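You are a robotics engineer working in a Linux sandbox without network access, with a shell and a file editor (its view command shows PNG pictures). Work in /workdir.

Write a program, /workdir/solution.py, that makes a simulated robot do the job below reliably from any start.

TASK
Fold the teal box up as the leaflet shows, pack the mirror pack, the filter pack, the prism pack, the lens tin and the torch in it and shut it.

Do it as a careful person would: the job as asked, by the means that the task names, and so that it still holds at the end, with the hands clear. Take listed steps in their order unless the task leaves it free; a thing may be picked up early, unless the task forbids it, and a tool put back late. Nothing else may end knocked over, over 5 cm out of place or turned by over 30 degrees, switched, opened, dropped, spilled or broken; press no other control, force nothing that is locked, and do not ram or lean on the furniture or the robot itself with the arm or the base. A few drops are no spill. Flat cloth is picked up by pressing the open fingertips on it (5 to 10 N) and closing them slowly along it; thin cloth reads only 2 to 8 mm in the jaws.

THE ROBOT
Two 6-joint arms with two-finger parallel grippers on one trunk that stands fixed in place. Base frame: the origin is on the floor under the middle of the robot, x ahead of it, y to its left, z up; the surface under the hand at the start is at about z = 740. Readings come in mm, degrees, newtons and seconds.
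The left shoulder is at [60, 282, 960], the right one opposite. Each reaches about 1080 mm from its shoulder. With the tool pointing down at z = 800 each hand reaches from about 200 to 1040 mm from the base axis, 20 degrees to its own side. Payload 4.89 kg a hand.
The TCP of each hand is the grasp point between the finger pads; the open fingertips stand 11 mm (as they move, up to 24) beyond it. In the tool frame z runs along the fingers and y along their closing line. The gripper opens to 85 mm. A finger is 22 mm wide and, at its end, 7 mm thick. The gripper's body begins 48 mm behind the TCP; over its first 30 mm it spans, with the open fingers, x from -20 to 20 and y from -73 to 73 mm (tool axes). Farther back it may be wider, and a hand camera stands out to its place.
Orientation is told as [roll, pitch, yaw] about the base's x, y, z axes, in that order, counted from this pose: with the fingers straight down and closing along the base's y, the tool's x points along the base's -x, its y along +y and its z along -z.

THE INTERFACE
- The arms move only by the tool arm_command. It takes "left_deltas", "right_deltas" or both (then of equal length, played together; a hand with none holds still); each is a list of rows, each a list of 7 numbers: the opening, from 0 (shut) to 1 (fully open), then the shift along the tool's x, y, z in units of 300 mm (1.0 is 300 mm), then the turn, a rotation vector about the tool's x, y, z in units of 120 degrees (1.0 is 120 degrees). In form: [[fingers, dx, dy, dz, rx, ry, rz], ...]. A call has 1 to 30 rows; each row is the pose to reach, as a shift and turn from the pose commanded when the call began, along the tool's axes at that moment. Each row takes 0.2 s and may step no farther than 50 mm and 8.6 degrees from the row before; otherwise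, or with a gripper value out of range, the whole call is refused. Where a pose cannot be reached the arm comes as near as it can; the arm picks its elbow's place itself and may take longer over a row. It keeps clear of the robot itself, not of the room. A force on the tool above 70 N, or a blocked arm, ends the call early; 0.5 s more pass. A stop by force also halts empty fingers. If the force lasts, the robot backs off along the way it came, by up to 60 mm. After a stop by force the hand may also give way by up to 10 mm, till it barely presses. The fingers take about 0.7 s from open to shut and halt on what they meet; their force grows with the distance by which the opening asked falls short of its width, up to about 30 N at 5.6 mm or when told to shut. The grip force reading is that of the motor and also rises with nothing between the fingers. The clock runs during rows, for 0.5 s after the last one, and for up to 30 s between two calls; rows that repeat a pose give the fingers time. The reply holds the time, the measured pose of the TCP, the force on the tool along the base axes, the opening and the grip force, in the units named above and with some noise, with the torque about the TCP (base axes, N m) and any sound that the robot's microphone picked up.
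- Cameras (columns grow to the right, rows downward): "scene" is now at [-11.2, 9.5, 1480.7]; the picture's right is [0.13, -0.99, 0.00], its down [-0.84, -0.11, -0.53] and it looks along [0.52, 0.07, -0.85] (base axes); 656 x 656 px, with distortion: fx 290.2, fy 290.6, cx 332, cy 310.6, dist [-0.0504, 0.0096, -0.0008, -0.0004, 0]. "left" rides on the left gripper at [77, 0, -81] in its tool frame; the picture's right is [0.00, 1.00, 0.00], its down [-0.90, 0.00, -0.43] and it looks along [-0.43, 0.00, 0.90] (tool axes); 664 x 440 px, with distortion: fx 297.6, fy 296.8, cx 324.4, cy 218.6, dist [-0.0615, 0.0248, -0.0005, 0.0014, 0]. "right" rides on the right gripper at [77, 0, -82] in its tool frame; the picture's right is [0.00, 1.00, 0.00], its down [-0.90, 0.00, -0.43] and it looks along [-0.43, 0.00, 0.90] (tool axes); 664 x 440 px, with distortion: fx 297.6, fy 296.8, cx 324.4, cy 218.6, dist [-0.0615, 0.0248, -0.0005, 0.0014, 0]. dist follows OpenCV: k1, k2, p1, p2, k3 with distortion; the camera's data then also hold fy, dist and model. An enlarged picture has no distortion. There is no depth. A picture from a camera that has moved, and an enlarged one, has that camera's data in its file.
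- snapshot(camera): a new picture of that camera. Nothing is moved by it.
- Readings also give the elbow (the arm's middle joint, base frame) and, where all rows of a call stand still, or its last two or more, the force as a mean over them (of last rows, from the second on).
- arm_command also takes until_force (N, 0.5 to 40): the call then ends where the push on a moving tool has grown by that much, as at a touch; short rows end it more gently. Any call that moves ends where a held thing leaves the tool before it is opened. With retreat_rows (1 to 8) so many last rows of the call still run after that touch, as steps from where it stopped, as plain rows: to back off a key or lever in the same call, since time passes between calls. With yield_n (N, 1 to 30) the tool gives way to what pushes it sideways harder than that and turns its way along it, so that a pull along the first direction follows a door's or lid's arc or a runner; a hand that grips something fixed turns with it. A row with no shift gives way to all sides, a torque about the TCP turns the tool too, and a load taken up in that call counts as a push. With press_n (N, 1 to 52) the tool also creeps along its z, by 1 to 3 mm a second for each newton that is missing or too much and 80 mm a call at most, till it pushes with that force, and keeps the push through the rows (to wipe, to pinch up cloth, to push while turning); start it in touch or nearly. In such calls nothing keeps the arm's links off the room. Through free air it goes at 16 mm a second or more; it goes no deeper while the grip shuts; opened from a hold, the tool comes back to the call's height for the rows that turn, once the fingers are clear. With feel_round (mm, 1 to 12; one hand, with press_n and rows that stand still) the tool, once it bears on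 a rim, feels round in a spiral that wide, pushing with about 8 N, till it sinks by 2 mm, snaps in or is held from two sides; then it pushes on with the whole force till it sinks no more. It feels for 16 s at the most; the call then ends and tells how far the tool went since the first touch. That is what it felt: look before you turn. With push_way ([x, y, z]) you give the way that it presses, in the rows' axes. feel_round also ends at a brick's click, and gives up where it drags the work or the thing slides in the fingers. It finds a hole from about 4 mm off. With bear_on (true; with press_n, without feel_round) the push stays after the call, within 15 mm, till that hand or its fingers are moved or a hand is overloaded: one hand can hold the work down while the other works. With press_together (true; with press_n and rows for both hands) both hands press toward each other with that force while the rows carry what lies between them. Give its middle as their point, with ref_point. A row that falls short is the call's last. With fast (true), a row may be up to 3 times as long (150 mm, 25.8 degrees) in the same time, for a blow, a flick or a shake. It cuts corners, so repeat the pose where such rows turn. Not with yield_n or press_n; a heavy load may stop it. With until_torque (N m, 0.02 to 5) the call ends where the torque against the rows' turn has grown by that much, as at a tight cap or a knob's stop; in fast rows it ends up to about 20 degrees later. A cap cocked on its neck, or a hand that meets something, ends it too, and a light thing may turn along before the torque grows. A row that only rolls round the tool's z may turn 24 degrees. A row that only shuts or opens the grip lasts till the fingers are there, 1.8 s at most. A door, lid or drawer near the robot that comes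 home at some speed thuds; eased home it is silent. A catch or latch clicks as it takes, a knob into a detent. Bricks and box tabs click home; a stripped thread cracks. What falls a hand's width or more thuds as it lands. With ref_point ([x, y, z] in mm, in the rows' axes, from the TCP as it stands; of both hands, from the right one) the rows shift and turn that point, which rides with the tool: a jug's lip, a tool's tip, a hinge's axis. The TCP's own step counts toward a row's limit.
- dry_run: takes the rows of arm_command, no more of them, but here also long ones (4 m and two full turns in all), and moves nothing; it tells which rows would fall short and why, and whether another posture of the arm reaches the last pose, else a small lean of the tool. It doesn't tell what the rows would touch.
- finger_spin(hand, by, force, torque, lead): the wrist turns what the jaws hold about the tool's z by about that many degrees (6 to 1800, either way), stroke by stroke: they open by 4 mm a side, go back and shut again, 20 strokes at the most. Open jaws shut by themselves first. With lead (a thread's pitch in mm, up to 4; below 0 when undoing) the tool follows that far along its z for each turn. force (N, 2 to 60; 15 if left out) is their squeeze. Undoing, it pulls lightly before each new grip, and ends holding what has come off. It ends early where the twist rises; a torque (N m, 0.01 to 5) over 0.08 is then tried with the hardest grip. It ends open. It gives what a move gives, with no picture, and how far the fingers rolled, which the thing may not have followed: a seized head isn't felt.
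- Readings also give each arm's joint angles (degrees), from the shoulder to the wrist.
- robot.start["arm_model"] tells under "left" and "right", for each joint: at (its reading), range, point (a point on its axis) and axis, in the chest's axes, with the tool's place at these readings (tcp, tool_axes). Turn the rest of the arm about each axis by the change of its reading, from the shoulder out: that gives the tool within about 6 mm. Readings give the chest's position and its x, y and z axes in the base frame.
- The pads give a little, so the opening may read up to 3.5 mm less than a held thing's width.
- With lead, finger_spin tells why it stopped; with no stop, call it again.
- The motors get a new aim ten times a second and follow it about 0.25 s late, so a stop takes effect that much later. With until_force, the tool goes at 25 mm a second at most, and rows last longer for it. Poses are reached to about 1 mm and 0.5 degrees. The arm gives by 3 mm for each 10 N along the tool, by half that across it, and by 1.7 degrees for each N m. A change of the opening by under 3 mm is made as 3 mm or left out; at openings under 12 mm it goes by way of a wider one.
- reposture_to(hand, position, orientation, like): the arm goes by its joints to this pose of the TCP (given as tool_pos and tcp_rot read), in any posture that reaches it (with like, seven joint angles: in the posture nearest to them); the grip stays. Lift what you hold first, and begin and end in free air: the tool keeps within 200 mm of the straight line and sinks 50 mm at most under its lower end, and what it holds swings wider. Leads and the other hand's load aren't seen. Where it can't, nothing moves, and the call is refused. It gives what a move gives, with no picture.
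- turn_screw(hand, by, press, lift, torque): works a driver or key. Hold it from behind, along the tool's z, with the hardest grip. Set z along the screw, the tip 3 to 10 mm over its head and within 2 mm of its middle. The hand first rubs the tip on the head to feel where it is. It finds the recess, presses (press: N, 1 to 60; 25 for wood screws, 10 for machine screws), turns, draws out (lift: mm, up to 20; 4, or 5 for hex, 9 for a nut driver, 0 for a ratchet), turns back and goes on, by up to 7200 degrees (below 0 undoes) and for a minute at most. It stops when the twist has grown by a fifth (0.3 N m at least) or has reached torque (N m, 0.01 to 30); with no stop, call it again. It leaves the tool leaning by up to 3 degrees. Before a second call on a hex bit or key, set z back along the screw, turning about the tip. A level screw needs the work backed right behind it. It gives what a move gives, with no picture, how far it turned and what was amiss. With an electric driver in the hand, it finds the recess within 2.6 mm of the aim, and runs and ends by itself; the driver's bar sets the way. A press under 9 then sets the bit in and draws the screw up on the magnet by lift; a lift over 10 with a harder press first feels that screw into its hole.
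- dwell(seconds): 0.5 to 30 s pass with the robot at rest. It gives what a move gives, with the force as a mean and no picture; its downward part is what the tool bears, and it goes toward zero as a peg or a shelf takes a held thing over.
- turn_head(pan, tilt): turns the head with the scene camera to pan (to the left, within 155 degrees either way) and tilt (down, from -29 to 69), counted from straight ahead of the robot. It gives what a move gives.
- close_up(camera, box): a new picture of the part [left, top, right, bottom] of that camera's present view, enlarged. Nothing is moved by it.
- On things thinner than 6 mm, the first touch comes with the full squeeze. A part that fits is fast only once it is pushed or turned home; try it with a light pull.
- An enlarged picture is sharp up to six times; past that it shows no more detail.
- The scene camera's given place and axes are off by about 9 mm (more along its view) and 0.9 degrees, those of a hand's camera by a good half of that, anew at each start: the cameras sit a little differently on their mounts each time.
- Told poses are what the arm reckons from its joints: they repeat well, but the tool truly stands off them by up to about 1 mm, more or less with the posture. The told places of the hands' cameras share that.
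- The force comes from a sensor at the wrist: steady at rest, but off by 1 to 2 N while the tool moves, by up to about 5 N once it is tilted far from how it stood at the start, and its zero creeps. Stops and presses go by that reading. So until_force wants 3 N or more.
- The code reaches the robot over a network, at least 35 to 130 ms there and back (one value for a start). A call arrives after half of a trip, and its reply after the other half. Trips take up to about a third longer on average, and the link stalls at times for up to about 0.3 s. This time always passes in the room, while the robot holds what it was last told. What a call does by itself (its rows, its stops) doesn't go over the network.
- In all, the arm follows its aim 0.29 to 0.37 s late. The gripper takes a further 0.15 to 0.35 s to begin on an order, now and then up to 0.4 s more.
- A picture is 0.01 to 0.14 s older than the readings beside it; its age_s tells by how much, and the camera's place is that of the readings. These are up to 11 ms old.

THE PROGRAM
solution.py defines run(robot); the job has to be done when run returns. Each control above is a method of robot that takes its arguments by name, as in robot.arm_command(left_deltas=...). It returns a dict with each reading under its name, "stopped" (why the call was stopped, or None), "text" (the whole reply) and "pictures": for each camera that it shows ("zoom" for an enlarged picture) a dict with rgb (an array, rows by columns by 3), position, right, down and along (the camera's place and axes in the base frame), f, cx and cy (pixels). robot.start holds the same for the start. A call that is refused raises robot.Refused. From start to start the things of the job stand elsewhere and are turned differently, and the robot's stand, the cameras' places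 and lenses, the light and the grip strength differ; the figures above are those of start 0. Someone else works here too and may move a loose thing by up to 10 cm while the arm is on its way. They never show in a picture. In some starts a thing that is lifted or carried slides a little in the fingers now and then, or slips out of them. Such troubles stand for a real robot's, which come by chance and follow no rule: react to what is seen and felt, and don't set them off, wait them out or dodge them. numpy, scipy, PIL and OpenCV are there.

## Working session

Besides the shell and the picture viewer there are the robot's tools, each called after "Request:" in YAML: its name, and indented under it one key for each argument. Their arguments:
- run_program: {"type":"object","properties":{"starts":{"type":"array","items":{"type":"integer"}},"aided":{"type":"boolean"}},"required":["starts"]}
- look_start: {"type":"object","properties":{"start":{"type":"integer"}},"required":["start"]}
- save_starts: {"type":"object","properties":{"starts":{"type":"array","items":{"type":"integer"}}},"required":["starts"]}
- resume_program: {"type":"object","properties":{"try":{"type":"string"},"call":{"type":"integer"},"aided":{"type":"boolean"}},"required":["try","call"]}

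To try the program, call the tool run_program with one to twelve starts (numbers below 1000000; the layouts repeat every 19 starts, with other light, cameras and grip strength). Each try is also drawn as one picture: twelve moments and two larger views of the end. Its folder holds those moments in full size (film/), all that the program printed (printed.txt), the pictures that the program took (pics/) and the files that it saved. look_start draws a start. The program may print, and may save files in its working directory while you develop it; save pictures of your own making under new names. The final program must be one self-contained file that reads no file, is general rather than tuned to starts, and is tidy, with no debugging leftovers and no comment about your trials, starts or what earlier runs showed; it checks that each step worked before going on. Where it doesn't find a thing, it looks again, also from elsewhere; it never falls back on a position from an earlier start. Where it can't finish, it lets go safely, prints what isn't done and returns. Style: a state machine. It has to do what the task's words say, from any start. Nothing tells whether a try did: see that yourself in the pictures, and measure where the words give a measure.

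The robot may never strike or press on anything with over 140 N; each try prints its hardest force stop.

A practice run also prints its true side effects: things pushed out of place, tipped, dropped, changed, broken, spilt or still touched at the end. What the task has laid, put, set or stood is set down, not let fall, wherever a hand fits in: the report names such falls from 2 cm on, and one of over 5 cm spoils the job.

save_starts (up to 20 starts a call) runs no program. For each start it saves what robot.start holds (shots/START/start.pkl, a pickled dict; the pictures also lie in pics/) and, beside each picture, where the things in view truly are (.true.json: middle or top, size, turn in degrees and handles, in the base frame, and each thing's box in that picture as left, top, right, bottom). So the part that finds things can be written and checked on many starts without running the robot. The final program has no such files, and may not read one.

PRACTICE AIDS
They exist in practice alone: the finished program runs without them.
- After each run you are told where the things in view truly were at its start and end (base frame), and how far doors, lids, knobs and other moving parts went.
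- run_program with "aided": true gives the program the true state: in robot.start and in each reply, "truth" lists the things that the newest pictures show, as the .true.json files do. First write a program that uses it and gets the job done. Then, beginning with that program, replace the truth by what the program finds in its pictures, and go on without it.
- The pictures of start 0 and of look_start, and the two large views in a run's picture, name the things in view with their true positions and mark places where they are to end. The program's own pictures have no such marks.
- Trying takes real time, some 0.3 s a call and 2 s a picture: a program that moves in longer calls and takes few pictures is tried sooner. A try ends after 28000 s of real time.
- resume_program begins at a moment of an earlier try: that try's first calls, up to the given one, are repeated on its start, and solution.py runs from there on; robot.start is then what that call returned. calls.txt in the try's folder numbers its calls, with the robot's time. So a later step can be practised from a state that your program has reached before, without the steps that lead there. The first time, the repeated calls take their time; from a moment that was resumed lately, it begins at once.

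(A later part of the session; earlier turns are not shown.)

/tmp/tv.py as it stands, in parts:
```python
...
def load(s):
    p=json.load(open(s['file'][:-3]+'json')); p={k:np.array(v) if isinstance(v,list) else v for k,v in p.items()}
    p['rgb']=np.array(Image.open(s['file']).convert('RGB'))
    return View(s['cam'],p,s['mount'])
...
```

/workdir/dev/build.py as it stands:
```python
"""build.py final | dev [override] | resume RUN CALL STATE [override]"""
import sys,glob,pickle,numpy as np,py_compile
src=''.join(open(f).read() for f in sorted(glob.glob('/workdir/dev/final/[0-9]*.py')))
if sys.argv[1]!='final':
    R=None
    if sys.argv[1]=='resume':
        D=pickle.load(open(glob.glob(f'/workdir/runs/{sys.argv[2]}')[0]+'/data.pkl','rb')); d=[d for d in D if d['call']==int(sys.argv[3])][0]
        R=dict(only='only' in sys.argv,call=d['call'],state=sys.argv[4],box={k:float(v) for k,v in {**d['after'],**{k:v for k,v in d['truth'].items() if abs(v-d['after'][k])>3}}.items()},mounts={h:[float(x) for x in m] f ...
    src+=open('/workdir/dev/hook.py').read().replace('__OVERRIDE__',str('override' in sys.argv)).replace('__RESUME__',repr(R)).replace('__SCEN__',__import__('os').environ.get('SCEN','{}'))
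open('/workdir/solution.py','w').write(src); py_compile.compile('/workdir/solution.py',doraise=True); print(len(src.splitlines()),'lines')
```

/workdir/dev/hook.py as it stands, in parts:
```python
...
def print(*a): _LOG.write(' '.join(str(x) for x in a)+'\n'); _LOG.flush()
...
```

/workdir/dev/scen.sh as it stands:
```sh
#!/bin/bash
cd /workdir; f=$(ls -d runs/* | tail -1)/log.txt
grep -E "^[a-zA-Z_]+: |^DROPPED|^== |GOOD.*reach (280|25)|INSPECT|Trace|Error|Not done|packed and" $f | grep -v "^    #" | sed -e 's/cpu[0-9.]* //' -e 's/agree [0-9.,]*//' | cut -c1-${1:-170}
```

```bash
cd /workdir && python3 - <<'EOF'
import pickle
for d in ['063_start148','063_start149','063_start150','063_start151']:
    D=pickle.load(open(f'runs/{d}/data.pkl','rb'))
    print(d,[(x['call'],len(x['packed'])) for x in D if x['kind']=='inspect' and x['after'].get('flap',0)>50])
EOF
grep -h "GOOD.*reach 25: None" runs/06[0-3]_*/log.txt | wc -l; grep -h "GOOD.*reach 25" runs/06[0-3]_*/log.txt | wc -l; grep -A2 -h "GOOD.*reach 25: None" runs/06[0-3]_*/log.txt | grep GOOD | cut -c1-120 | head -20
```

```text
063_start148 [(344, 0), (369, 1), (394, 2), (419, 3), (444, 4), (469, 5), (492, 5), (513, 5), (525, 5)]
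063_start149 [(351, 0), (380, 1), (401, 1), (421, 1), (444, 1), (471, 2), (496, 3), (521, 4), (546, 5), (569, 5), (590, 5), (602, 5)]
063_start150 [(342, 0), (371, 1), (396, 2), (425, 3), (444, 3), (465, 3), (490, 4), (515, 5), (538, 5), (559, 5), (571, 5)]
063_start151 [(349, 0), (374, 1), (403, 2), (428, 3), (453, 4), (478, 5), (501, 5), (522, 5), (534, 5)]
5
123
  GOOD prism pack pic411 reach 25: None truth ([516.0, 16.0, 755.0], -17.0)
  GOOD filter pack pic386 reach 25: None truth ([325.0, -45.0, 752.0], -14.0)
  GOOD filter pack pic389 reach 25: None truth ([316.0, -41.0, 752.0], -14.0)
  GOOD filter pack pic391 reach 25: None truth ([316.0, -41.0, 752.0], -14.0)
  GOOD filter pack pic393 reach 25: None truth ([316.0, -41.0, 752.0], -14.0)
```

```bash
cd /workdir && SCEN='{"lens tin":[(-100,60),(-92,60),(-86,60),(-80,60),(-96,52)],"torch":[(-5,60),(30,60)]}' python3 dev/build.py resume 063_start148 419 PACK
```

```text
1667 lines
```

Request:
resume_program:
  try: "runs/063_start148"
  call: 419
  aided: true

```text
start 148: the program ran to its end; ended at 2027 s after 686 calls; force stops 0; side effects: none; picture: runs/068_start148/film.png
truly, at the start (base frame, mm): teal box middle [436.0, 217.0, 741.0], turned -85.0 degrees; mirror pack middle [479.0, -84.0, 753.0], turned -94.0 degrees; teal box inside top [438.0, 217.0, 743.0], turned -85.0 degrees; filter pack middle [473.0, -174.0, 752.0], turned -94.0 degrees; prism pack middle [394.0, -79.0, 755.0], turned -94.0 degrees; lens tin middle [388.0, -168.0, 753.0], turned -94.0 degrees; torch middle [306.0, -118.0, 753.0], turned -94.0 degrees; teal box left lid wing middle [657.0, 336.0, 741.0], turned to 0.0 degrees (shut 90.0, open 0.0); teal box left back ear middle [542.0, 336.0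, 741.0], turned to 0.0 degrees (shut 90.0, open 0.0); teal box lid middle [662.0, 235.0, 741.0], turned to 0.0 degrees (shut 90.0, open 0.0); teal box back wall middle [552.0, 226.0, 741.0], turned to -0.0 degrees (shut 90.0, open 0.0); blue cloth middle [611.0, -359.0, 766.0], its own corners [[733.0, -355.0, 745.0], [625.0, -395.0, 745.0], [490.0, -385.0, 764.0], [623.0, -365.0, 792.0]], 20% lying open; kit box leaflet middle [889.0, -174.0, 873.0], turned -90.0 degrees; teal box lid flap middle [768.0, 244.0, 741.0], turned to 0.0 degrees (shut 90.0, open 0.0); teal box left side middle [428.0, 327.0, 741.0], turned to 0.0 degrees (shut 90.0, open 0.0); grey tray middle [635.0, -385.0, 752.0], turned 180.0 degrees
truly, at the end (base frame, mm): teal box middle [445.0, 295.0, 741.0], turned -90.0 degrees; mirror pack middle [496.0, 330.0, 752.0], turned 179.0 degrees; teal box inside top [447.0, 295.0, 743.0], turned -90.0 degrees; filter pack middle [400.0, 332.0, 751.0], turned 177.0 degrees; prism pack middle [449.0, 291.0, 754.0], turned -179.0 degrees; lens tin middle [435.0, 207.0, 799.0], turned -43.0 degrees; torch middle [306.0, -118.0, 753.0], turned -94.0 degrees; cream goods tray middle [391.0, -123.0, 746.0], turned -94.0 degrees; teal box left lid wing middle [609.0, 383.0, 854.0], turned to 70.3 degrees (shut 90.0, open 0.0); teal box left side middle [445.0, 381.0, 766.0], turned to 89.4 degrees (shut 90.0, open 0.0); teal box left back ear middle [535.0, 354.0, 766.0], turned to 85.8 degrees (shut 90.0, open 0.0); orange t-shirt middle [645.0, 705.0, 746.0], its own corners (two of the hem, then the upper outer ends) [[811.0, 829.0, 742.0], [479.0, 829.0, 742.0], [576.0, 726.0, 745.0], [714.0, 721.0, 745.0]], the middle of its top edge [645.0, 805.0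, 746.0], 49% lying open; teal box right side middle [445.0, 208.0, 766.0], turned to 89.4 degrees (shut 90.0, open 0.0); teal box right lid wing middle [609.0, 206.0, 854.0], turned to 69.9 degrees (shut 90.0, open 0.0); teal box wall top middle [357.0, 295.0, 789.0], turned to 91.8 degrees (shut 90.0, open 0.0); teal box lid middle [622.0, 295.0, 842.0], turned to 22.6 degrees (shut 90.0, open 0.0)
truly, parts that move: teal box left lid wing turns from 90 (shut) to 0 (open) degrees: 0 at the start, 0 to 70.3 on the way, 70.3 at the end; teal box left back ear turns from 90 (shut) to 0 (open) degrees: 0 at the start, 0 to 85.8 on the way, 85.8 at the end; teal box lid turns from 90 (shut) to 0 (open) degrees: 0 at the start, 0 to 22.7 on the way, 22.6 at the end; teal box back wall turns from 90 (shut) to 0 (open) degrees: -0 at the start, -0 to 35.1 on the way, 35.1 at the end; teal box lid flap turns from 90 (shut) to 0 (open) degrees: 0 at the start, 0 to 73.7 on the way, 73.7 at the end; teal box left side turns from 90 (shut) to 0 (open) degrees: 0 at the start, 0 to 89.4 on the way, 89.4 at the end; teal box right lid wing turns from 90 (shut) to 0 (open) degrees: 69.9 at the start, 69.9 to 69.9 on the way, 69.9 at the end; teal box wall top turns from 90 (shut) to 0 (open) degrees: 91.8 at the start, 91.8 to 91.8 on the way, 91.8 at the end
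 Not done: packing the goods; guiding the wings into the box; tucking the flap in; pressing the lid shut.
```

```bash
cd /workdir && bash dev/scen.sh 190 | head -50
```

```text
== pack_good  #420 966s
  GOOD lens tin pic424 reach 280: ('388.0,-167.0,744.0', None, '') truth ([388.0, -168.0, 753.0], -94.0)
  GOOD lens tin pic426 reach 25: ('389.0,-168.0,744.0', None, '') truth ([388.0, -168.0, 753.0], -94.0)
DROPPED: lens tin -100 60 -> -12.7,-158.5,9.0 {'size': [46.0, 46.0, 19.0], 'yaw': 97.0, 'tilt': 180, 'foot_top_z': [740.0, 759.0]} pic 438
pack_good: released
  INSPECT #446 1008s x=445.4(+0.4) y=294.6(+0.6) heading=-0.3(-0.3)   ['filt', 'mirr', 'pris'] 
== pack_good  #446 1008s
  GOOD lens tin pic450 reach 280: ('433.0,133.0,744.0', None, '') truth ([432.0, 136.0, 749.0], 97.0)
  GOOD lens tin pic452 reach 25: ('434.0,137.0,740.0', None, '') truth ([432.0, 136.0, 749.0], 97.0)
  GOOD lens tin pic454 reach 25: ('433.0,137.0,740.0', None, '') truth ([432.0, 136.0, 749.0], 97.0)
DROPPED: lens tin -92 60 -> -1.7,-127.6,9.0 {'size': [46.0, 46.0, 19.0], 'yaw': -41.0, 'tilt': 0, 'foot_top_z': [740.0, 759.0]} pic 466
pack_good: released
  INSPECT #474 1050s x=445.5(+0.5) y=294.9(-0.1) heading=-0.4(-0.4)   ['filt', 'mirr', 'pris'] 
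== pack_good  #474 1050s
  GOOD lens tin pic478 reach 280: ('444.0,164.0,744.0', None, '') truth ([443.0, 167.0, 749.0], -41.0)
  GOOD lens tin pic480 reach 25: ('443.0,167.0,740.0', None, '') truth ([443.0, 167.0, 749.0], -41.0)
  GOOD lens tin pic482 reach 25: ('443.0,167.0,740.0', None, '') truth ([443.0, 167.0, 749.0], -41.0)
  INSPECT #497 1091s x=445.5(+0.5) y=294.5(-0.5) heading=-0.3(-0.3)   ['filt', 'mirr', 'pris'] 
== pack_good  #497 1091s
  GOOD lens tin pic501 reach 280: ('435.0,142.0,744.0', None, '') truth ([434.0, 145.0, 749.0], -41.0)
  GOOD lens tin pic503 reach 25: ('435.0,145.0,740.0', None, '') truth ([434.0, 145.0, 749.0], -41.0)
  GOOD lens tin pic505 reach 25: ('435.0,145.0,740.0', None, '') truth ([434.0, 145.0, 749.0], -41.0)
DROPPED: lens tin -86 60 -> -10.0,-86.6,59.0 {'size': [46.0, 46.0, 19.0], 'yaw': -44.0, 'tilt': 1, 'foot_top_z': [789.0, 809.0]} pic 517
pack_good: released
  INSPECT #525 1133s x=445.5(+0.5) y=294.4(-0.6) heading=-0.3(-0.3)   ['filt', 'mirr', 'pris'] 
== pack_good  #525 1133s
  GOOD lens tin pic529 reach 280: None truth ([435.0, 208.0, 799.0], -44.0)
  GOOD lens tin pic531 reach 280: None truth ([435.0, 208.0, 799.0], -44.0)
  GOOD lens tin pic533 reach 280: ('453.0,223.0,744.0', None, '') truth ([435.0, 208.0, 799.0], -44.0)
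  GOOD lens tin pic535 reach 25: None truth ([435.0, 208.0, 799.0], -44.0)
  GOOD lens tin pic538 reach 25: None truth ([435.0, 208.0, 799.0], -44.0)
  GOOD lens tin pic540 reach 25: None truth ([435.0, 208.0, 799.0], -44.0)
  GOOD lens tin pic542 reach 25: None truth ([435.0, 208.0, 799.0], -44.0)
pack_good: the lens tin is not where it was
  INSPECT #550 1170s x=445.5(+0.5) y=294.6(-0.4) heading=-0.3(-0.3)   ['filt', 'mirr', 'pris'] 
== pack_good  #550 1170s
  GOOD lens tin pic554 reach 280: None truth ([435.0, 208.0, 799.0], -44.0)
  GOOD lens tin pic556 reach 280: ('453.0,223.0,744.0', None, '') truth ([435.0, 208.0, 799.0], -44.0)
  GOOD lens tin pic558 reach 25: None truth ([435.0, 208.0, 799.0], -44.0)
  GOOD lens tin pic561 reach 25: None truth ([435.0, 208.0, 799.0], -44.0)
  GOOD lens tin pic563 reach 25: None truth ([435.0, 208.0, 799.0], -44.0)
  GOOD lens tin pic565 reach 25: None truth ([435.0, 208.0, 799.0], -44.0)
pack_good: the lens tin is not where it was
  INSPECT #573 1205s x=445.5(+0.5) y=294.5(-0.5) heading=-0.3(-0.3)   ['filt', 'mirr', 'pris'] 
== pack_good  #573 1205s
  GOOD lens tin pic577 reach 280: ('453.0,222.0,744.0', None, '') truth ([435.0, 208.0, 799.0], -44.0)
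  GOOD lens tin pic579 reach 25: None truth ([435.0, 208.0, 799.0], -43.0)
  GOOD lens tin pic582 reach 25: None truth ([435.0, 208.0, 799.0], -43.0)
  GOOD lens tin pic584 reach 25: None truth ([435.0, 208.0, 799.0], -43.0)
  GOOD lens tin pic586 reach 25: None truth ([435.0, 208.0, 799.0], -43.0)
```

```bash
cd /workdir && SCEN='{"lens tin":[(-82,60),(-90,52),(-72,60),(-5,60)],"torch":[(-5,60),(30,60)]}' python3 dev/build.py resume 063_start148 419 PACK
```

```text
1667 lines
```

Request:
resume_program:
  try: "runs/063_start148"
  call: 419
  aided: true

```text
start 148: the program ran to its end; ended at 2193 s after 725 calls; force stops 0; side effects: lens tin was let fall 3 cm into its place; picture: runs/069_start148/film.png
truly, at the start (base frame, mm): teal box middle [436.0, 217.0, 741.0], turned -85.0 degrees; mirror pack middle [479.0, -84.0, 753.0], turned -94.0 degrees; teal box inside top [438.0, 217.0, 743.0], turned -85.0 degrees; filter pack middle [473.0, -174.0, 752.0], turned -94.0 degrees; prism pack middle [394.0, -79.0, 755.0], turned -94.0 degrees; lens tin middle [388.0, -168.0, 753.0], turned -94.0 degrees; torch middle [306.0, -118.0, 753.0], turned -94.0 degrees; teal box left lid wing middle [657.0, 336.0, 741.0], turned to 0.0 degrees (shut 90.0, open 0.0); teal box left back ear middle [542.0, 336.0, 741.0], turned to 0.0 degrees (shut 90.0, open 0.0); teal box lid middle [662.0, 235.0, 741.0], turned to 0.0 degrees (shut 90.0, open 0.0); teal box back wall middle [552.0, 226.0, 741.0], turned to -0.0 degrees (shut 90.0, open 0.0); blue cloth middle [611.0, -359.0, 766.0], its own corners [[733.0, -355.0, 745.0], [625.0, -395.0, 745.0], [490.0, -385.0, 764.0], [623.0, -365.0, 792.0]], 20% lying open; kit box leaflet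 middle [889.0, -174.0, 873.0], turned -90.0 degrees; teal box lid flap middle [768.0, 244.0, 741.0], turned to 0.0 degrees (shut 90.0, open 0.0); teal box left side middle [428.0, 327.0, 741.0], turned to 0.0 degrees (shut 90.0, open 0.0); grey tray middle [635.0, -385.0, 752.0], turned 180.0 degrees
truly, at the end (base frame, mm): teal box middle [445.0, 294.0, 741.0], turned -90.0 degrees; mirror pack middle [496.0, 330.0, 752.0], turned 179.0 degrees; teal box inside top [447.0, 294.0, 743.0], turned -90.0 degrees; filter pack middle [400.0, 332.0, 751.0], turned 177.0 degrees; prism pack middle [449.0, 291.0, 754.0], turned -179.0 degrees; lens tin middle [431.0, 219.0, 766.0], turned -163.0 degrees; torch middle [306.0, -118.0, 753.0], turned -94.0 degrees; cream goods tray middle [391.0, -123.0, 746.0], turned -94.0 degrees; teal box left lid wing middle [609.0, 383.0, 854.0], turned to 70.3 degrees (shut 90.0, open 0.0); teal box left side middle [445.0, 381.0, 766.0], turned to 89.4 degrees (shut 90.0, open 0.0); teal box left back ear middle [535.0, 354.0, 766.0], turned to 85.8 degrees (shut 90.0, open 0.0); orange t-shirt middle [645.0, 705.0, 746.0], its own corners (two of the hem, then the upper outer ends) [[811.0, 829.0, 742.0], [479.0, 829.0, 742.0], [576.0, 726.0, 745.0], [714.0, 721.0, 745.0]], the middle of its top edge [645.0, 805.0, 746.0], 49% lying open; teal box right side middle [445.0, 208.0, 766.0], turned to 89.4 degrees (shut 90.0, open 0.0); teal box right lid wing middle [609.0, 206.0, 854.0], turned to 69.9 degrees (shut 90.0, open 0.0); teal box wall top middle [357.0, 294.0, 789.0], turned to 91.8 degrees (shut 90.0, open 0.0); teal box lid middle [622.0, 295.0, 842.0], turned to 22.7 degrees (shut 90.0, open 0.0)
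truly, parts that move: teal box left lid wing turns from 90 (shut) to 0 (open) degrees: 0 at the start, 0 to 70.3 on the way, 70.3 at the end; teal box left back ear turns from 90 (shut) to 0 (open) degrees: 0 at the start, 0 to 85.8 on the way, 85.8 at the end; teal box lid turns from 90 (shut) to 0 (open) degrees: 0 at the start, 0 to 22.7 on the way, 22.7 at the end; teal box back wall turns from 90 (shut) to 0 (open) degrees: -0 at the start, -0 to 35 on the way, 35 at the end; teal box lid flap turns from 90 (shut) to 0 (open) degrees: 0 at the start, 0 to 73.7 on the way, 73.7 at the end; teal box left side turns from 90 (shut) to 0 (open) degrees: 0 at the start, 0 to 89.4 on the way, 89.4 at the end; teal box right lid wing turns from 90 (shut) to 0 (open) degrees: 69.9 at the start, 69.9 to 69.9 on the way, 69.9 at the end; teal box wall top turns from 90 (shut) to 0 (open) degrees: 91.8 at the start, 91.8 to 91.8 on the way, 91.8 at the end
 Not done: packing the goods; guiding the wings into the box; tucking the flap in; pressing the lid shut.
```

```bash
cd /workdir && bash dev/scen.sh 170 | head -90
```

```text
== pack_good  #420 966s
  GOOD lens tin pic424 reach 280: ('388.0,-167.0,744.0', None, '') truth ([388.0, -168.0, 753.0], -94.0)
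  GOOD lens tin pic426 reach 25: ('389.0,-168.0,744.0', None, '') truth ([388.0, -168.0, 753.0], -94.0)
DROPPED: lens tin -82 60 -> -14.1,-75.5,26.0 {'size': [46.0, 46.0, 19.0], 'yaw': -163.0, 'tilt': 87, 'foot_top_z': [739.0, 793.0]} pic 438
pack_good: released
  INSPECT #446 1008s x=445.5(+0.5) y=294.3(+0.3) heading=-0.2(-0.2)   ['filt', 'mirr', 'pris'] 
== pack_good  #446 1008s
  GOOD lens tin pic450 reach 280: None truth ([431.0, 219.0, 766.0], -163.0)
  GOOD lens tin pic452 reach 280: None truth ([431.0, 219.0, 766.0], -163.0)
  GOOD lens tin pic454 reach 280: None truth ([431.0, 219.0, 766.0], -163.0)
  GOOD lens tin pic456 reach 280: None truth ([431.0, 219.0, 766.0], -163.0)
  GOOD lens tin pic458 reach 280: None truth ([431.0, 219.0, 766.0], -163.0)
  GOOD lens tin pic460 reach 280: None truth ([431.0, 219.0, 766.0], -163.0)
  GOOD lens tin pic462 reach 280: None truth ([431.0, 219.0, 766.0], -163.0)
pack_good: the lens tin is not in sight
  INSPECT #470 1048s x=445.5(+0.5) y=294.3(+0.3) heading=-0.3(-0.3)   ['filt', 'mirr', 'pris'] 
== pack_good  #470 1048s
  GOOD lens tin pic474 reach 280: None truth ([431.0, 219.0, 766.0], -163.0)
  GOOD lens tin pic476 reach 280: None truth ([431.0, 219.0, 766.0], -163.0)
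  GOOD lens tin pic478 reach 280: None truth ([431.0, 219.0, 766.0], -163.0)
  GOOD lens tin pic480 reach 280: None truth ([431.0, 219.0, 766.0], -163.0)
  GOOD lens tin pic482 reach 280: None truth ([431.0, 219.0, 766.0], -163.0)
  GOOD lens tin pic484 reach 280: None truth ([431.0, 219.0, 766.0], -163.0)
  GOOD lens tin pic486 reach 280: None truth ([431.0, 219.0, 766.0], -163.0)
pack_good: the lens tin is not in sight
  INSPECT #494 1088s x=445.5(+0.5) y=294.1(+0.1) heading=-0.2(-0.2)   ['filt', 'mirr', 'pris'] 
== pack_good  #494 1088s
  GOOD lens tin pic498 reach 280: None truth ([431.0, 219.0, 766.0], -163.0)
  GOOD lens tin pic500 reach 280: None truth ([431.0, 219.0, 766.0], -163.0)
  GOOD lens tin pic502 reach 280: None truth ([431.0, 219.0, 766.0], -163.0)
  GOOD lens tin pic504 reach 280: None truth ([431.0, 219.0, 766.0], -163.0)
  GOOD lens tin pic506 reach 280: None truth ([431.0, 219.0, 766.0], -163.0)
  GOOD lens tin pic508 reach 280: None truth ([431.0, 219.0, 766.0], -163.0)
  GOOD lens tin pic510 reach 280: None truth ([431.0, 219.0, 766.0], -163.0)
pack_good: the lens tin is not in sight
  INSPECT #518 1128s x=445.4(+0.4) y=294.3(+0.3) heading=-0.3(-0.3)   ['filt', 'mirr', 'pris'] 
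== pack_good  #518 1128s
  GOOD lens tin pic522 reach 280: None truth ([431.0, 219.0, 766.0], -163.0)
  GOOD lens tin pic524 reach 280: None truth ([431.0, 219.0, 766.0], -163.0)
  GOOD lens tin pic526 reach 280: None truth ([431.0, 219.0, 766.0], -163.0)
  GOOD lens tin pic528 reach 280: None truth ([431.0, 219.0, 766.0], -163.0)
  GOOD lens tin pic530 reach 280: None truth ([431.0, 219.0, 766.0], -163.0)
  GOOD lens tin pic532 reach 280: None truth ([431.0, 219.0, 766.0], -163.0)
  GOOD lens tin pic534 reach 280: None truth ([431.0, 219.0, 766.0], -163.0)
pack_good: the lens tin is not in sight
  INSPECT #542 1168s x=445.4(+0.4) y=294.3(+0.3) heading=-0.2(-0.2)   ['filt', 'mirr', 'pris'] 
== pack_good  #542 1168s
  GOOD lens tin pic546 reach 280: None truth ([431.0, 219.0, 766.0], -163.0)
  GOOD lens tin pic548 reach 280: None truth ([431.0, 219.0, 766.0], -163.0)
  GOOD lens tin pic550 reach 280: None truth ([431.0, 219.0, 766.0], -163.0)
  GOOD lens tin pic552 reach 280: None truth ([431.0, 219.0, 766.0], -163.0)
  GOOD lens tin pic554 reach 280: None truth ([431.0, 219.0, 766.0], -163.0)
  GOOD lens tin pic556 reach 280: None truth ([431.0, 219.0, 766.0], -163.0)
  GOOD lens tin pic558 reach 280: None truth ([431.0, 219.0, 766.0], -163.0)
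pack_good: the lens tin is not in sight
  INSPECT #566 1209s x=445.7(+0.7) y=294.3(+0.3) heading=-0.2(-0.2)   ['filt', 'mirr', 'pris'] 
== pack_good  #566 1209s
  GOOD lens tin pic570 reach 280: None truth ([431.0, 219.0, 766.0], -163.0)
  GOOD lens tin pic572 reach 280: None truth ([431.0, 219.0, 766.0], -163.0)
  GOOD lens tin pic574 reach 280: None truth ([431.0, 219.0, 766.0], -163.0)
  GOOD lens tin pic576 reach 280: None truth ([431.0, 219.0, 766.0], -163.0)
  GOOD lens tin pic578 reach 280: None truth ([431.0, 219.0, 766.0], -163.0)
  GOOD lens tin pic580 reach 280: None truth ([431.0, 219.0, 766.0], -163.0)
  GOOD lens tin pic582 reach 280: None truth ([431.0, 219.0, 766.0], -163.0)
pack_good: the lens tin is not in sight
  INSPECT #590 1249s x=445.6(+0.6) y=294.2(+0.2) heading=-0.3(-0.3)   ['filt', 'mirr', 'pris'] 
== pack_good  #590 1249s
  GOOD lens tin pic594 reach 280: None truth ([431.0, 219.0, 766.0], -163.0)
  GOOD lens tin pic596 reach 280: None truth ([431.0, 219.0, 766.0], -163.0)
  GOOD lens tin pic598 reach 280: None truth ([431.0, 219.0, 766.0], -163.0)
  GOOD lens tin pic600 reach 280: None truth ([431.0, 219.0, 766.0], -163.0)
  GOOD lens tin pic602 reach 280: None truth ([431.0, 219.0, 766.0], -163.0)
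  GOOD lens tin pic604 reach 280: None truth ([431.0, 219.0, 766.0], -163.0)
  GOOD lens tin pic606 reach 280: None truth ([431.0, 219.0, 766.0], -163.0)
pack_good: the lens tin is not in sight
  INSPECT #614 1290s x=445.5(+0.5) y=294.4(+0.4) heading=-0.2(-0.2)   ['filt', 'mirr', 'pris'] 
== pack_good  #614 1290s
  GOOD lens tin pic618 reach 280: None truth ([431.0, 219.0, 766.0], -163.0)
  GOOD lens tin pic620 reach 280: None truth ([431.0, 219.0, 766.0], -163.0)
  GOOD lens tin pic622 reach 280: None truth ([431.0, 219.0, 766.0], -163.0)
  GOOD lens tin pic624 reach 280: None truth ([431.0, 219.0, 766.0], -163.0)
  GOOD lens tin pic626 reach 280: None truth ([431.0, 219.0, 766.0], -163.0)
  GOOD lens tin pic628 reach 280: None truth ([431.0, 219.0, 766.0], -163.0)
  GOOD lens tin pic630 reach 280: None truth ([431.0, 219.0, 766.0], -163.0)
pack_good: the lens tin is not in sight
  INSPECT #638 1330s x=445.7(+0.7) y=294.3(+0.3) heading=-0.2(-0.2)   ['filt', 'mirr', 'pris'] 
== pack_good  #638 1330s
  GOOD lens tin pic642 reach 280: None truth ([431.0, 219.0, 766.0], -163.0)
  GOOD lens tin pic644 reach 280: None truth ([431.0, 219.0, 766.0], -163.0)
  GOOD lens tin pic646 reach 280: None truth ([431.0, 219.0, 766.0], -163.0)
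```

```bash
cd /workdir && awk '/DROPPED: torch -78/{f=1} f' runs/067_start148/log.txt | grep -v "reach 75" | cut -c1-170 | head -90
```

```text
DROPPED: torch -78 60 -> -14.3,-66.8,12.0 {'size': [62.0, 26.0, 18.0], 'yaw': 177.0, 'tilt': 180, 'foot_top_z': [743.0, 761.0]} pic 881
pack_good: released
    #882 1738s L 2.8,275.5,235.2 F 1.0,-0.2,0.5 g85/0 |  @445,295
    #883 1739s R -9.5,-78.0,174.9 F -1.6,-0.8,-0.3 g30/0 |  @445,295
    #884 1742s R -3.4,-354.5,190.4 F -1.7,-0.9,-0.3 g85/0 |  @445,295
    #885 1744s L 3.1,275.8,265.3 F 0.5,-0.1,0.6 g85/0 |  @445,295
    #886 1747s L 66.9,25.5,266.0 F 0.1,0.0,0.7 g85/0 |  @445,295
    #888 1750s L 24.2,0.5,265.8 F 1.1,0.6,0.4 g85/0 |  @445,295
  INSPECT #889 1750s cpu0.7 x=445.6(+0.6) y=294.4(-0.6) heading=-0.2(-0.2) agree 78.7,77.3  ['filt', 'lens', 'mirr', 'pris'] ['torch']
== pack_good  #889 1750s
    #890 1754s L 3.6,276.0,189.5 F 1.1,-0.2,1.0 g85/0 |  @445,295
    #891 1757s R -13.2,-67.8,57.6 F -1.8,-1.5,-0.3 g78/0 |  @445,295
  GOOD torch pic892 reach 25: None truth ([431.0, 228.0, 752.0], 177.0)
    #893 1758s R -13.5,-67.2,87.7 F -1.6,-0.8,-0.6 g78/0 |  @445,295
    #894 1760s R -14.4,2.4,87.8 F -1.8,-1.1,-0.2 g78/0 |  @445,295
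  GOOD torch pic895 reach 25: ('431.0,227.8,742.8', 176.8, '') truth ([431.0, 228.0, 752.0], 177.0)
    #896 1761s R -13.5,-67.6,58.1 F -1.8,-0.7,-0.3 g78/0 |  @445,295
    #897 1765s R -13.4,-67.2,2.2 F -1.6,-1.0,0.1 g78/0 |  @445,295
    #898 1767s R -13.3,-67.3,2.6 F -1.4,-0.9,0.0 g62/36 |  @445,295
    #899 1768s R -14.2,-67.1,60.4 F -1.6,-0.9,-0.8 g62/37 |  @445,295
    #900 1770s R -10.2,-150.2,60.3 F -1.7,-0.9,-0.7 g62/36 |  @445,295
    #901 1774s R -9.4,-149.9,9.9 F -1.2,-1.1,-0.4 g62/37 |  @445,295 !! stopped in row 15 (right hand): the force on the tool changed by as much as was asked; the command
    #902 1775s R -9.3,-149.8,10.2 F -1.5,-0.9,-0.1 g69/0 |  @445,295
    #903 1777s L 3.5,275.6,255.5 F 1.5,0.1,0.6 g85/0 |  @445,295
    #904 1778s L 3.4,275.8,189.5 F 0.9,-0.1,1.5 g85/0 |  @445,295
    #905 1780s R -9.9,-150.4,130.2 F -1.6,-0.7,-0.4 g69/0 |  @445,295
    #906 1782s R -4.2,-354.0,191.0 F -1.5,-0.8,-0.3 g85/0 |  @445,295
    #907 1784s L 3.3,275.8,265.2 F 0.9,-0.6,1.0 g85/0 |  @445,295
    #908 1788s L 65.6,25.1,265.8 F 0.4,0.5,1.1 g85/0 |  @445,295
    #910 1791s L 23.0,0.1,265.6 F 1.1,0.3,1.4 g85/0 |  @445,295
  INSPECT #911 1791s cpu0.7 x=445.6(+0.6) y=294.6(-0.4) heading=-0.3(-0.3) agree 87.2,82.6  ['filt', 'lens', 'mirr', 'pris'] 
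== pack_good  #911 1791s
    #912 1795s L 3.0,275.9,189.6 F 0.5,0.6,1.4 g85/0 |  @445,295
    #913 1796s R -4.0,-354.4,281.2 F -1.5,-1.2,-0.7 g85/0 |  @445,295
    #914 1799s R -43.5,-404.6,280.7 F -1.6,-0.9,-0.3 g85/0 |  @445,295
  GOOD torch pic915 reach 280: ('436.8,145.3,744.0', 179.0, '') truth ([435.0, 147.0, 750.0], 180.0)
    #916 1802s R -8.0,-149.4,60.8 F -1.6,-1.1,-0.3 g42/0 |  @445,295
  GOOD torch pic917 reach 25: ('436.2,146.8,740.0', 179.1, '') truth ([435.0, 147.0, 750.0], 180.0)
    #918 1805s R -7.9,-148.4,6.1 F -1.4,-0.9,-0.1 g42/0 |  @445,295
    #919 1807s R -7.9,-148.4,6.3 F -1.4,-0.8,-0.1 g26/37 |  @445,295
    #920 1808s R -8.0,-148.5,41.7 F -1.4,-1.0,-0.9 g26/37 |  @445,295
    #921 1809s R -9.5,-149.9,41.3 F -1.4,-0.9,-0.6 g26/37 |  @445,295
  CONFIRM #922 1809s cpu0.1 x=445.6(+0.6) y=294.6(-0.4) heading=-0.3(-0.3) agree 78.7   
  GOOD torch pic923 reach 15: ('433.4,145.1,775.0', 2.2, '') truth ([434.0, 145.0, 784.0], -180.0)
    #924 1812s R -37.6,-40.2,66.1 F -1.6,-0.5,-0.8 g26/36 |  @445,295
    #925 1816s R -37.5,-40.5,9.2 F -1.6,-0.6,0.2 g26/37 |  @445,295 !! stopped in row 17 (right hand): the force on the tool changed by as much as was asked; the commande
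    #926 1817s R -37.6,-40.5,9.2 F -1.5,-0.6,-0.1 g33/0 |  @445,295
    #927 1819s L 3.1,275.2,255.4 F 1.1,0.4,0.9 g85/0 |  @445,295
    #928 1821s L 3.3,275.4,189.6 F 0.7,0.2,1.3 g85/0 |  @445,295
    #929 1822s R -37.9,-40.7,130.4 F -1.6,-0.9,-0.7 g33/0 |  @445,295
    #930 1825s R -3.1,-354.4,190.4 F -1.6,-0.6,-0.2 g85/0 |  @445,295
    #931 1827s L 2.5,275.3,265.5 F 0.9,-0.1,0.6 g85/0 |  @445,295
    #932 1830s L 65.2,24.6,265.8 F 1.0,0.4,1.1 g85/0 |  @445,295
    #934 1834s L 22.4,-0.1,265.8 F 0.5,0.2,0.7 g85/0 |  @445,295
  INSPECT #935 1834s cpu0.7 x=445.3(+0.3) y=294.8(-0.2) heading=-0.3(-0.3) agree 83.2,80.6  ['filt', 'lens', 'mirr', 'pris', 'torc'] 
== guide_wings_in  #935 1834s
    #936 1838s L 169.0,162.4,143.3 F 0.2,-2.3,2.8 g46/0 | bw=35 lid=22 lw=70 rw=70 @445,295
    #937 1840s L 194.7,81.3,103.7 F 1.0,-2.3,2.2 g46/0 | bw=35 lid=22 lw=70 rw=70 @445,295
    #938 1843s L 77.3,79.1,155.8 F 1.4,-2.7,2.9 g46/1 | bw=68 lid=34 lw=70 rw=70 @445,295
    #939 1844s l 77.3,78.9,155.7 F 1.3,-2.5,3.0 g46/0 | R -3.0,-354.8,201.0 F -1.5,-1.0,-0.3 g85/0 | bw=68 lid=34 lw=70 rw=70 @445,295
    #940 1848s l 77.8,78.8,155.9 F 0.7,-2.7,2.4 g46/0 | R 87.0,-130.1,157.1 F 2.7,1.2,-1.5 g46/0 | bw=67 lid=34 lw=70 rw=70 @445,295
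    #941 1850s l 77.6,78.9,155.9 F 0.2,-2.7,2.5 g46/0 | R 77.2,-78.5,156.3 F 3.1,1.1,-1.9 g46/0 | bw=67 lid=35 lw=70 rw=70 @445,295
    #942 1851s L 69.7,64.2,154.9 F 0.5,0.4,2.0 g47/1 | R 69.3,-64.2,155.7 F 3.0,-1.4,-0.6 g47/1 | bw=68 lid=37 lw=97 rw=85 @443,297
    #943 1853s L 41.5,63.4,146.6 F 1.1,-1.3,3.6 g46/0 | R 41.4,-63.1,147.0 F 3.2,-0.9,-1.6 g47/1 | bw=75 lid=41 lw=95 rw=86 @442,297
    #944 1855s L 19.1,62.5,134.0 F 1.3,-1.4,3.6 g46/0 | R 19.1,-62.0,134.9 F 3.5,0.1,-1.7 g46/0 | bw=80 lid=46 lw=94 rw=87 @442,297
    #945 1856s L 4.3,62.2,122.4 F 0.9,-1.3,3.9 g46/1 | R 3.5,-61.7,122.9 F 2.7,0.1,-1.7 g46/1 | bw=84 lid=50 lw=94 rw=87 @442,296
    #946 1858s L -5.7,61.6,110.4 F 0.2,-1.1,3.9 g46/1 | R -6.3,-62.4,111.3 F 2.5,-0.1,-1.3 g46/1 | lid=55 lw=93 rw=87 @442,296
    #947 1859s L -14.9,62.0,97.4 F 0.5,-1.5,3.0 g47/1 | R -15.0,-61.8,98.2 F 2.4,-0.2,0.1 g46/1 | lid=59 lw=92 rw=88 @443,296
    #948 1860s L -19.6,61.4,86.0 F 1.1,-1.0,3.0 g47/1 | R -20.3,-62.0,86.5 F 1.1,-0.7,0.1 g46/1 | lid=64 lw=92 rw=89 @443,295
    #949 1862s L -21.5,71.8,79.3 F 0.8,-3.1,3.8 g46/0 | R -21.9,-72.1,79.8 F 1.4,0.7,-0.4 g46/0 | lid=67 lw=87 rw=87 @442,296
    #950 1863s L -23.8,75.5,69.2 F 0.0,-2.3,3.9 g46/0 | R -23.7,-75.8,69.8 F 1.6,0.6,0.0 g46/0 | lid=72 lw=87 rw=87 @442,296
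    #951 1864s L -12.3,104.4,108.5 F 0.5,-2.6,2.9 g46/0 | R -13.5,-104.8,108.4 F 1.1,0.4,-0.2 g46/0 | lid=70 lw=87 rw=87 @442,296
    #952 1866s l -12.5,104.4,108.3 F 0.6,-2.6,2.9 g46/0 | R -13.4,-104.1,130.5 F 1.0,0.3,-0.6 g46/0 | lid=69 lw=87 rw=87 @442,296
    #953 1869s l -12.5,104.4,108.3 F 0.2,-2.7,2.9 g46/0 | R -2.8,-354.4,190.7 F -2.0,-1.0,-0.3 g85/0 | bw=90 lid=69 lw=87 @442,296
    #954 1871s L -13.0,104.2,255.3 F 0.3,-2.3,1.8 g46/0 | lid=69 lw=87 @442,296
    #955 1874s L -1.3,25.0,255.5 F 1.3,-0.2,0.7 g85/0 | bw=90 lid=69 lw=87 rw=87 @442,296
    #957 1878s L 20.4,0.1,255.6 F 0.6,0.3,1.0 g85/0 | bw=90 lid=69 lw=87 rw=87 @442,296
  INSPECT #958 1878s cpu0.3 x=442.0(+0.0) y=295.9(-0.1) heading=-0.8(-0.8) bw=88.6(-1.1) lid=70.2(+1.1) lw=88.0(+0.6) rw=88.0(+0.7) agree 87.8,94.9  ['filt', 'lens', 'mir
== tuck_flap  #958 1878s
    #959 1880s L 124.8,-10.7,98.6 F 0.9,-0.2,0.7 g85/0 | bw=90 lid=69 flap=74 @442,296
    #960 1881s L 119.9,-9.9,24.5 F 1.7,0.6,1.7 g85/0 | bw=90 lid=69 @442,296
    #961 1884s R -71.6,-54.5,152.3 F -0.6,-0.0,0.9 g48/0 | bw=90 lid=69 flap=74 @442,296
    #962 1886s R -69.4,-29.0,103.4 F -0.5,-0.4,1.5 g48/0 | bw=90 lid=69 flap=74 @442,296
    #963 1888s L 97.1,-9.7,24.3 F 1.6,-0.7,1.2 g85/0 | bw=90 lid=68 flap=74 @441,296
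    #964 1890s R -61.7,-28.4,100.5 F -1.8,0.7,1.7 g48/0 | bw=90 lid=69 flap=80 @441,296
    #965 1891s R -55.4,-29.2,98.4 F -2.5,-0.0,1.9 g48/1 | bw=89 lid=69 flap=94 @441,296
    #966 1892s R -50.6,-28.8,96.4 F -2.5,-0.8,2.1 g48/1 | bw=89 lid=69 flap=104 @441,296
    #967 1893s R -54.6,-29.1,83.6 F -2.8,0.6,2.2 g49/1 | bw=90 lid=73 flap=104 @441,296
    #968 1895s R -56.8,-29.5,71.1 F -3.9,-0.7,3.1 g49/0 | bw=90 flap=104 @441,296
    #969 1896s R -58.0,-28.8,65.2 F -2.0,-0.2,3.7 g48/0 | bw=90 flap=104 @441,296
```

```bash
cd /workdir && SCEN='{"lens tin":[(-104,45),(-68,60),(-5,60)],"torch":[(-5,60),(30,60)]}' python3 dev/build.py resume 063_start148 419 PACK
```

```text
1667 lines
```

Request:
resume_program:
  try: "runs/063_start148"
  call: 419
  aided: true

```text
start 148: the program ran to its end; ended at 2252 s after 812 calls; force stops 0; side effects: prism pack was let fall 4 cm into its place; picture: runs/070_start148/film.png
truly, at the start (base frame, mm): teal box middle [436.0, 217.0, 741.0], turned -85.0 degrees; mirror pack middle [479.0, -84.0, 753.0], turned -94.0 degrees; teal box inside top [438.0, 217.0, 743.0], turned -85.0 degrees; filter pack middle [473.0, -174.0, 752.0], turned -94.0 degrees; prism pack middle [394.0, -79.0, 755.0], turned -94.0 degrees; lens tin middle [388.0, -168.0, 753.0], turned -94.0 degrees; torch middle [306.0, -118.0, 753.0], turned -94.0 degrees; teal box left lid wing middle [657.0, 336.0, 741.0], turned to 0.0 degrees (shut 90.0, open 0.0); teal box left back ear middle [542.0, 336.0, 741.0], turned to 0.0 degrees (shut 90.0, open 0.0); teal box lid middle [662.0, 235.0, 741.0], turned to 0.0 degrees (shut 90.0, open 0.0); teal box back wall middle [552.0, 226.0, 741.0], turned to -0.0 degrees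 (shut 90.0, open 0.0); blue cloth middle [611.0, -359.0, 766.0], its own corners [[733.0, -355.0, 745.0], [625.0, -395.0, 745.0], [490.0, -385.0, 764.0], [623.0, -365.0, 792.0]], 20% lying open; kit box leaflet middle [889.0, -174.0, 873.0], turned -90.0 degrees; teal box lid flap middle [768.0, 244.0, 741.0], turned to 0.0 degrees (shut 90.0, open 0.0); teal box left side middle [428.0, 327.0, 741.0], turned to 0.0 degrees (shut 90.0, open 0.0); grey tray middle [635.0, -385.0, 752.0], turned 180.0 degrees
truly, at the end (base frame, mm): teal box middle [445.0, 295.0, 741.0], turned -90.0 degrees; mirror pack middle [496.0, 330.0, 752.0], turned 179.0 degrees; teal box inside top [447.0, 295.0, 743.0], turned -90.0 degrees; filter pack middle [399.0, 333.0, 751.0], turned 177.0 degrees; prism pack middle [439.0, 325.0, 765.0], turned 179.0 degrees; lens tin middle [498.0, 262.0, 752.0], turned -72.0 degrees; torch middle [480.0, 322.0, 776.0], turned 177.0 degrees; cream goods tray middle [391.0, -123.0, 746.0], turned -94.0 degrees; teal box left lid wing middle [609.0, 383.0, 854.0], turned to 70.3 degrees (shut 90.0, open 0.0); teal box left side middle [445.0, 381.0, 766.0], turned to 89.4 degrees (shut 90.0, open 0.0); teal box left back ear middle [535.0, 355.0, 766.0], turned to 85.8 degrees (shut 90.0, open 0.0); orange t-shirt middle [645.0, 705.0, 746.0], its own corners (two of the hem, then the upper outer ends) [[811.0, 829.0, 742.0], [479.0, 829.0, 742.0], [576.0, 726.0, 745.0], [714.0, 721.0, 745.0]], the middle of its top edge [645.0, 805.0, 746.0], 49% lying open; teal box right side middle [446.0, 208.0, 766.0], turned to 90.0 degrees (shut 90.0, open 0.0); teal box right lid wing middle [610.0, 207.0, 854.0], turned to 69.8 degrees (shut 90.0, open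 0.0); teal box wall top middle [357.0, 294.0, 789.0], turned to 91.7 degrees (shut 90.0, open 0.0); teal box lid middle [623.0, 295.0, 842.0], turned to 22.6 degrees (shut 90.0, open 0.0)
truly, parts that move: teal box left lid wing turns from 90 (shut) to 0 (open) degrees: 0 at the start, 0 to 70.3 on the way, 70.3 at the end; teal box left back ear turns from 90 (shut) to 0 (open) degrees: 0 at the start, 0 to 85.8 on the way, 85.8 at the end; teal box lid turns from 90 (shut) to 0 (open) degrees: 0 at the start, 0 to 22.7 on the way, 22.6 at the end; teal box back wall turns from 90 (shut) to 0 (open) degrees: -0 at the start, -0 to 35 on the way, 35 at the end; teal box lid flap turns from 90 (shut) to 0 (open) degrees: 0 at the start, 0 to 73.7 on the way, 73.6 at the end; teal box left side turns from 90 (shut) to 0 (open) degrees: 0 at the start, 0 to 89.4 on the way, 89.4 at the end; teal box right lid wing turns from 90 (shut) to 0 (open) degrees: 69.9 at the start, 69.8 to 69.9 on the way, 69.8 at the end; teal box wall top turns from 90 (shut) to 0 (open) degrees: 91.8 at the start, 91.7 to 91.8 on the way, 91.7 at the end
 Not done: packing the goods; guiding the wings into the box; tucking the flap in; pressing the lid shut.
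```

```bash
cd /workdir && bash dev/scen.sh 170 | head -70
```

```text
== pack_good  #420 966s
  GOOD lens tin pic424 reach 280: ('388.0,-167.0,744.0', None, '') truth ([388.0, -168.0, 753.0], -94.0)
  GOOD lens tin pic426 reach 25: ('389.0,-168.0,744.0', None, '') truth ([388.0, -168.0, 753.0], -94.0)
DROPPED: lens tin -104 45 -> -12.6,-176.5,9.0 {'size': [46.0, 46.0, 19.0], 'yaw': 95.0, 'tilt': 180, 'foot_top_z': [740.0, 759.0]} pic 439
pack_good: released
  INSPECT #447 1010s x=445.7(+0.7) y=295.0(+1.0) heading=-0.4(-0.4)   ['filt', 'mirr', 'pris'] 
== pack_good  #447 1010s
  GOOD lens tin pic451 reach 280: ('433.0,115.0,744.0', None, '') truth ([432.0, 118.0, 749.0], 95.0)
  GOOD lens tin pic453 reach 25: ('433.0,118.0,740.0', None, '') truth ([432.0, 118.0, 749.0], 95.0)
  GOOD lens tin pic455 reach 25: ('434.0,118.0,740.0', None, '') truth ([432.0, 118.0, 749.0], 95.0)
DROPPED: lens tin -68 60 -> -14.4,-32.1,24.0 {'size': [46.0, 46.0, 19.0], 'yaw': -94.0, 'tilt': 41, 'foot_top_z': [741.0, 788.0]} pic 467
pack_good: released
  INSPECT #475 1052s x=445.6(+0.6) y=294.8(+0.8) heading=-0.4(-0.4)   ['filt', 'mirr', 'pris'] 
== pack_good  #475 1052s
  GOOD lens tin pic479 reach 280: None truth ([431.0, 263.0, 764.0], -94.0)
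  GOOD lens tin pic481 reach 280: None truth ([431.0, 263.0, 764.0], -94.0)
  GOOD lens tin pic483 reach 280: ('436.0,261.0,744.0', None, '') truth ([431.0, 263.0, 764.0], -94.0)
  GOOD lens tin pic485 reach 25: None truth ([431.0, 263.0, 764.0], -94.0)
  GOOD lens tin pic488 reach 25: ('437.0,262.0,744.0', None, '') truth ([431.0, 263.0, 764.0], -94.0)
pack_good: the fingers don't get round the lens tin
  INSPECT #501 1095s x=445.5(+0.5) y=295.1(+0.1) heading=-0.4(-0.4)   ['filt', 'mirr', 'pris'] 
== pack_good  #501 1095s
  GOOD lens tin pic505 reach 280: None truth ([431.0, 263.0, 764.0], -94.0)
  GOOD lens tin pic507 reach 280: None truth ([431.0, 263.0, 764.0], -94.0)
  GOOD lens tin pic509 reach 280: ('436.0,261.0,744.0', None, '') truth ([431.0, 263.0, 764.0], -94.0)
  GOOD lens tin pic511 reach 25: ('431.0,263.0,744.0', None, '') truth ([431.0, 263.0, 764.0], -94.0)
  GOOD lens tin pic513 reach 25: ('431.0,263.0,744.0', None, '') truth ([431.0, 263.0, 764.0], -94.0)
  INSPECT #528 1145s x=445.5(+0.5) y=295.1(+0.1) heading=-0.4(-0.4)   ['filt', 'mirr', 'pris'] 
== pack_good  #528 1145s
  GOOD lens tin pic532 reach 280: ('438.0,144.0,744.0', None, '') truth ([437.0, 147.0, 749.0], -89.0)
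  GOOD lens tin pic534 reach 25: ('439.0,148.0,740.0', None, '') truth ([437.0, 147.0, 749.0], -89.0)
  GOOD lens tin pic536 reach 25: ('438.0,147.0,740.0', None, '') truth ([437.0, 147.0, 749.0], -89.0)
DROPPED: lens tin -5 60 -> -11.2,-35.2,24.0 {'size': [46.0, 46.0, 19.0], 'yaw': -72.0, 'tilt': 36, 'foot_top_z': [739.0, 788.0]} pic 548
pack_good: released
  INSPECT #556 1187s x=445.6(+0.6) y=294.8(-0.2) heading=-0.3(-0.3)   ['filt', 'mirr', 'pris'] 
== pack_good  #556 1187s
  GOOD lens tin pic560 reach 280: None truth ([434.0, 260.0, 764.0], -72.0)
  GOOD lens tin pic562 reach 280: None truth ([434.0, 260.0, 764.0], -72.0)
  GOOD lens tin pic564 reach 280: ('438.0,259.0,744.0', None, '') truth ([434.0, 260.0, 764.0], -72.0)
  GOOD lens tin pic566 reach 25: ('440.0,255.0,744.0', None, '') truth ([434.0, 260.0, 764.0], -72.0)
  GOOD lens tin pic568 reach 25: ('440.0,255.0,744.0', None, '') truth ([434.0, 260.0, 764.0], -72.0)
pack_good: the fingers don't get round the lens tin
  INSPECT #580 1228s x=445.5(+0.5) y=295.0(+0.0) heading=-0.4(-0.4)   ['filt', 'mirr', 'pris'] 
== pack_good  #580 1228s
  GOOD lens tin pic584 reach 280: None truth ([434.0, 260.0, 764.0], -72.0)
  GOOD lens tin pic586 reach 280: None truth ([434.0, 260.0, 764.0], -72.0)
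  GOOD lens tin pic588 reach 280: ('438.0,259.0,744.0', None, '') truth ([434.0, 260.0, 764.0], -72.0)
  GOOD lens tin pic590 reach 25: ('433.0,260.0,744.0', None, '') truth ([434.0, 260.0, 764.0], -72.0)
  GOOD lens tin pic592 reach 25: ('434.0,260.0,744.0', None, '') truth ([434.0, 260.0, 764.0], -72.0)
  INSPECT #607 1277s x=445.6(+0.6) y=294.7(-0.3) heading=-0.3(-0.3)   ['filt', 'mirr', 'pris'] 
== pack_good  #607 1277s
  GOOD lens tin pic611 reach 280: ('436.0,147.0,744.0', None, '') truth ([435.0, 150.0, 749.0], -71.0)
  GOOD lens tin pic613 reach 25: ('436.0,151.0,740.0', None, '') truth ([435.0, 150.0, 749.0], -71.0)
  GOOD lens tin pic615 reach 25: ('436.0,150.0,740.0', None, '') truth ([435.0, 150.0, 749.0], -71.0)
pack_good: the fingers don't get round the lens tin
  INSPECT #627 1312s x=445.7(+0.7) y=295.0(+0.0) heading=-0.4(-0.4)   ['filt', 'mirr', 'pris'] 
== pack_good  #627 1312s
  GOOD lens tin pic631 reach 280: ('457.0,98.0,744.0', None, '') truth ([457.0, 101.0, 749.0], -72.0)
  GOOD lens tin pic633 reach 25: ('457.0,102.0,740.0', None, '') truth ([457.0, 101.0, 749.0], -72.0)
  GOOD lens tin pic635 reach 25: ('457.0,102.0,740.0', None, '') truth ([457.0, 101.0, 749.0], -72.0)
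  INSPECT #650 1354s x=445.5(+0.5) y=294.9(-0.1) heading=-0.4(-0.4)   ['filt', 'mirr', 'pris'] 
== pack_good  #650 1354s
  GOOD lens tin pic654 reach 280: ('435.0,141.0,744.0', None, '') truth ([435.0, 144.0, 749.0], -72.0)
  GOOD lens tin pic656 reach 25: ('436.0,144.0,740.0', None, '') truth ([435.0, 144.0, 749.0], -72.0)
  GOOD lens tin pic658 reach 25: ('436.0,144.0,740.0', None, '') truth ([435.0, 144.0, 749.0], -72.0)
  INSPECT #676 1400s x=445.6(+0.6) y=294.9(-0.1) heading=-0.3(-0.3)   ['filt', 'lens', 'mirr', 'pris'] 
== pack_good  #676 1400s
  GOOD torch pic680 reach 280: ('307.3,-117.4,744.0', 86.3, '') truth ([306.0, -118.0, 753.0], -94.0)
  GOOD torch pic682 reach 25: ('306.1,-118.3,744.0', 86.0, '') truth ([306.0, -118.0, 753.0], -94.0)
DROPPED: torch -5 60 -> -9.5,-5.9,34.0 {'size': [62.0, 26.0, 18.0], 'yaw': -178.0, 'tilt': 0, 'foot_top_z': [765.0, 783.0]} pic 694
```

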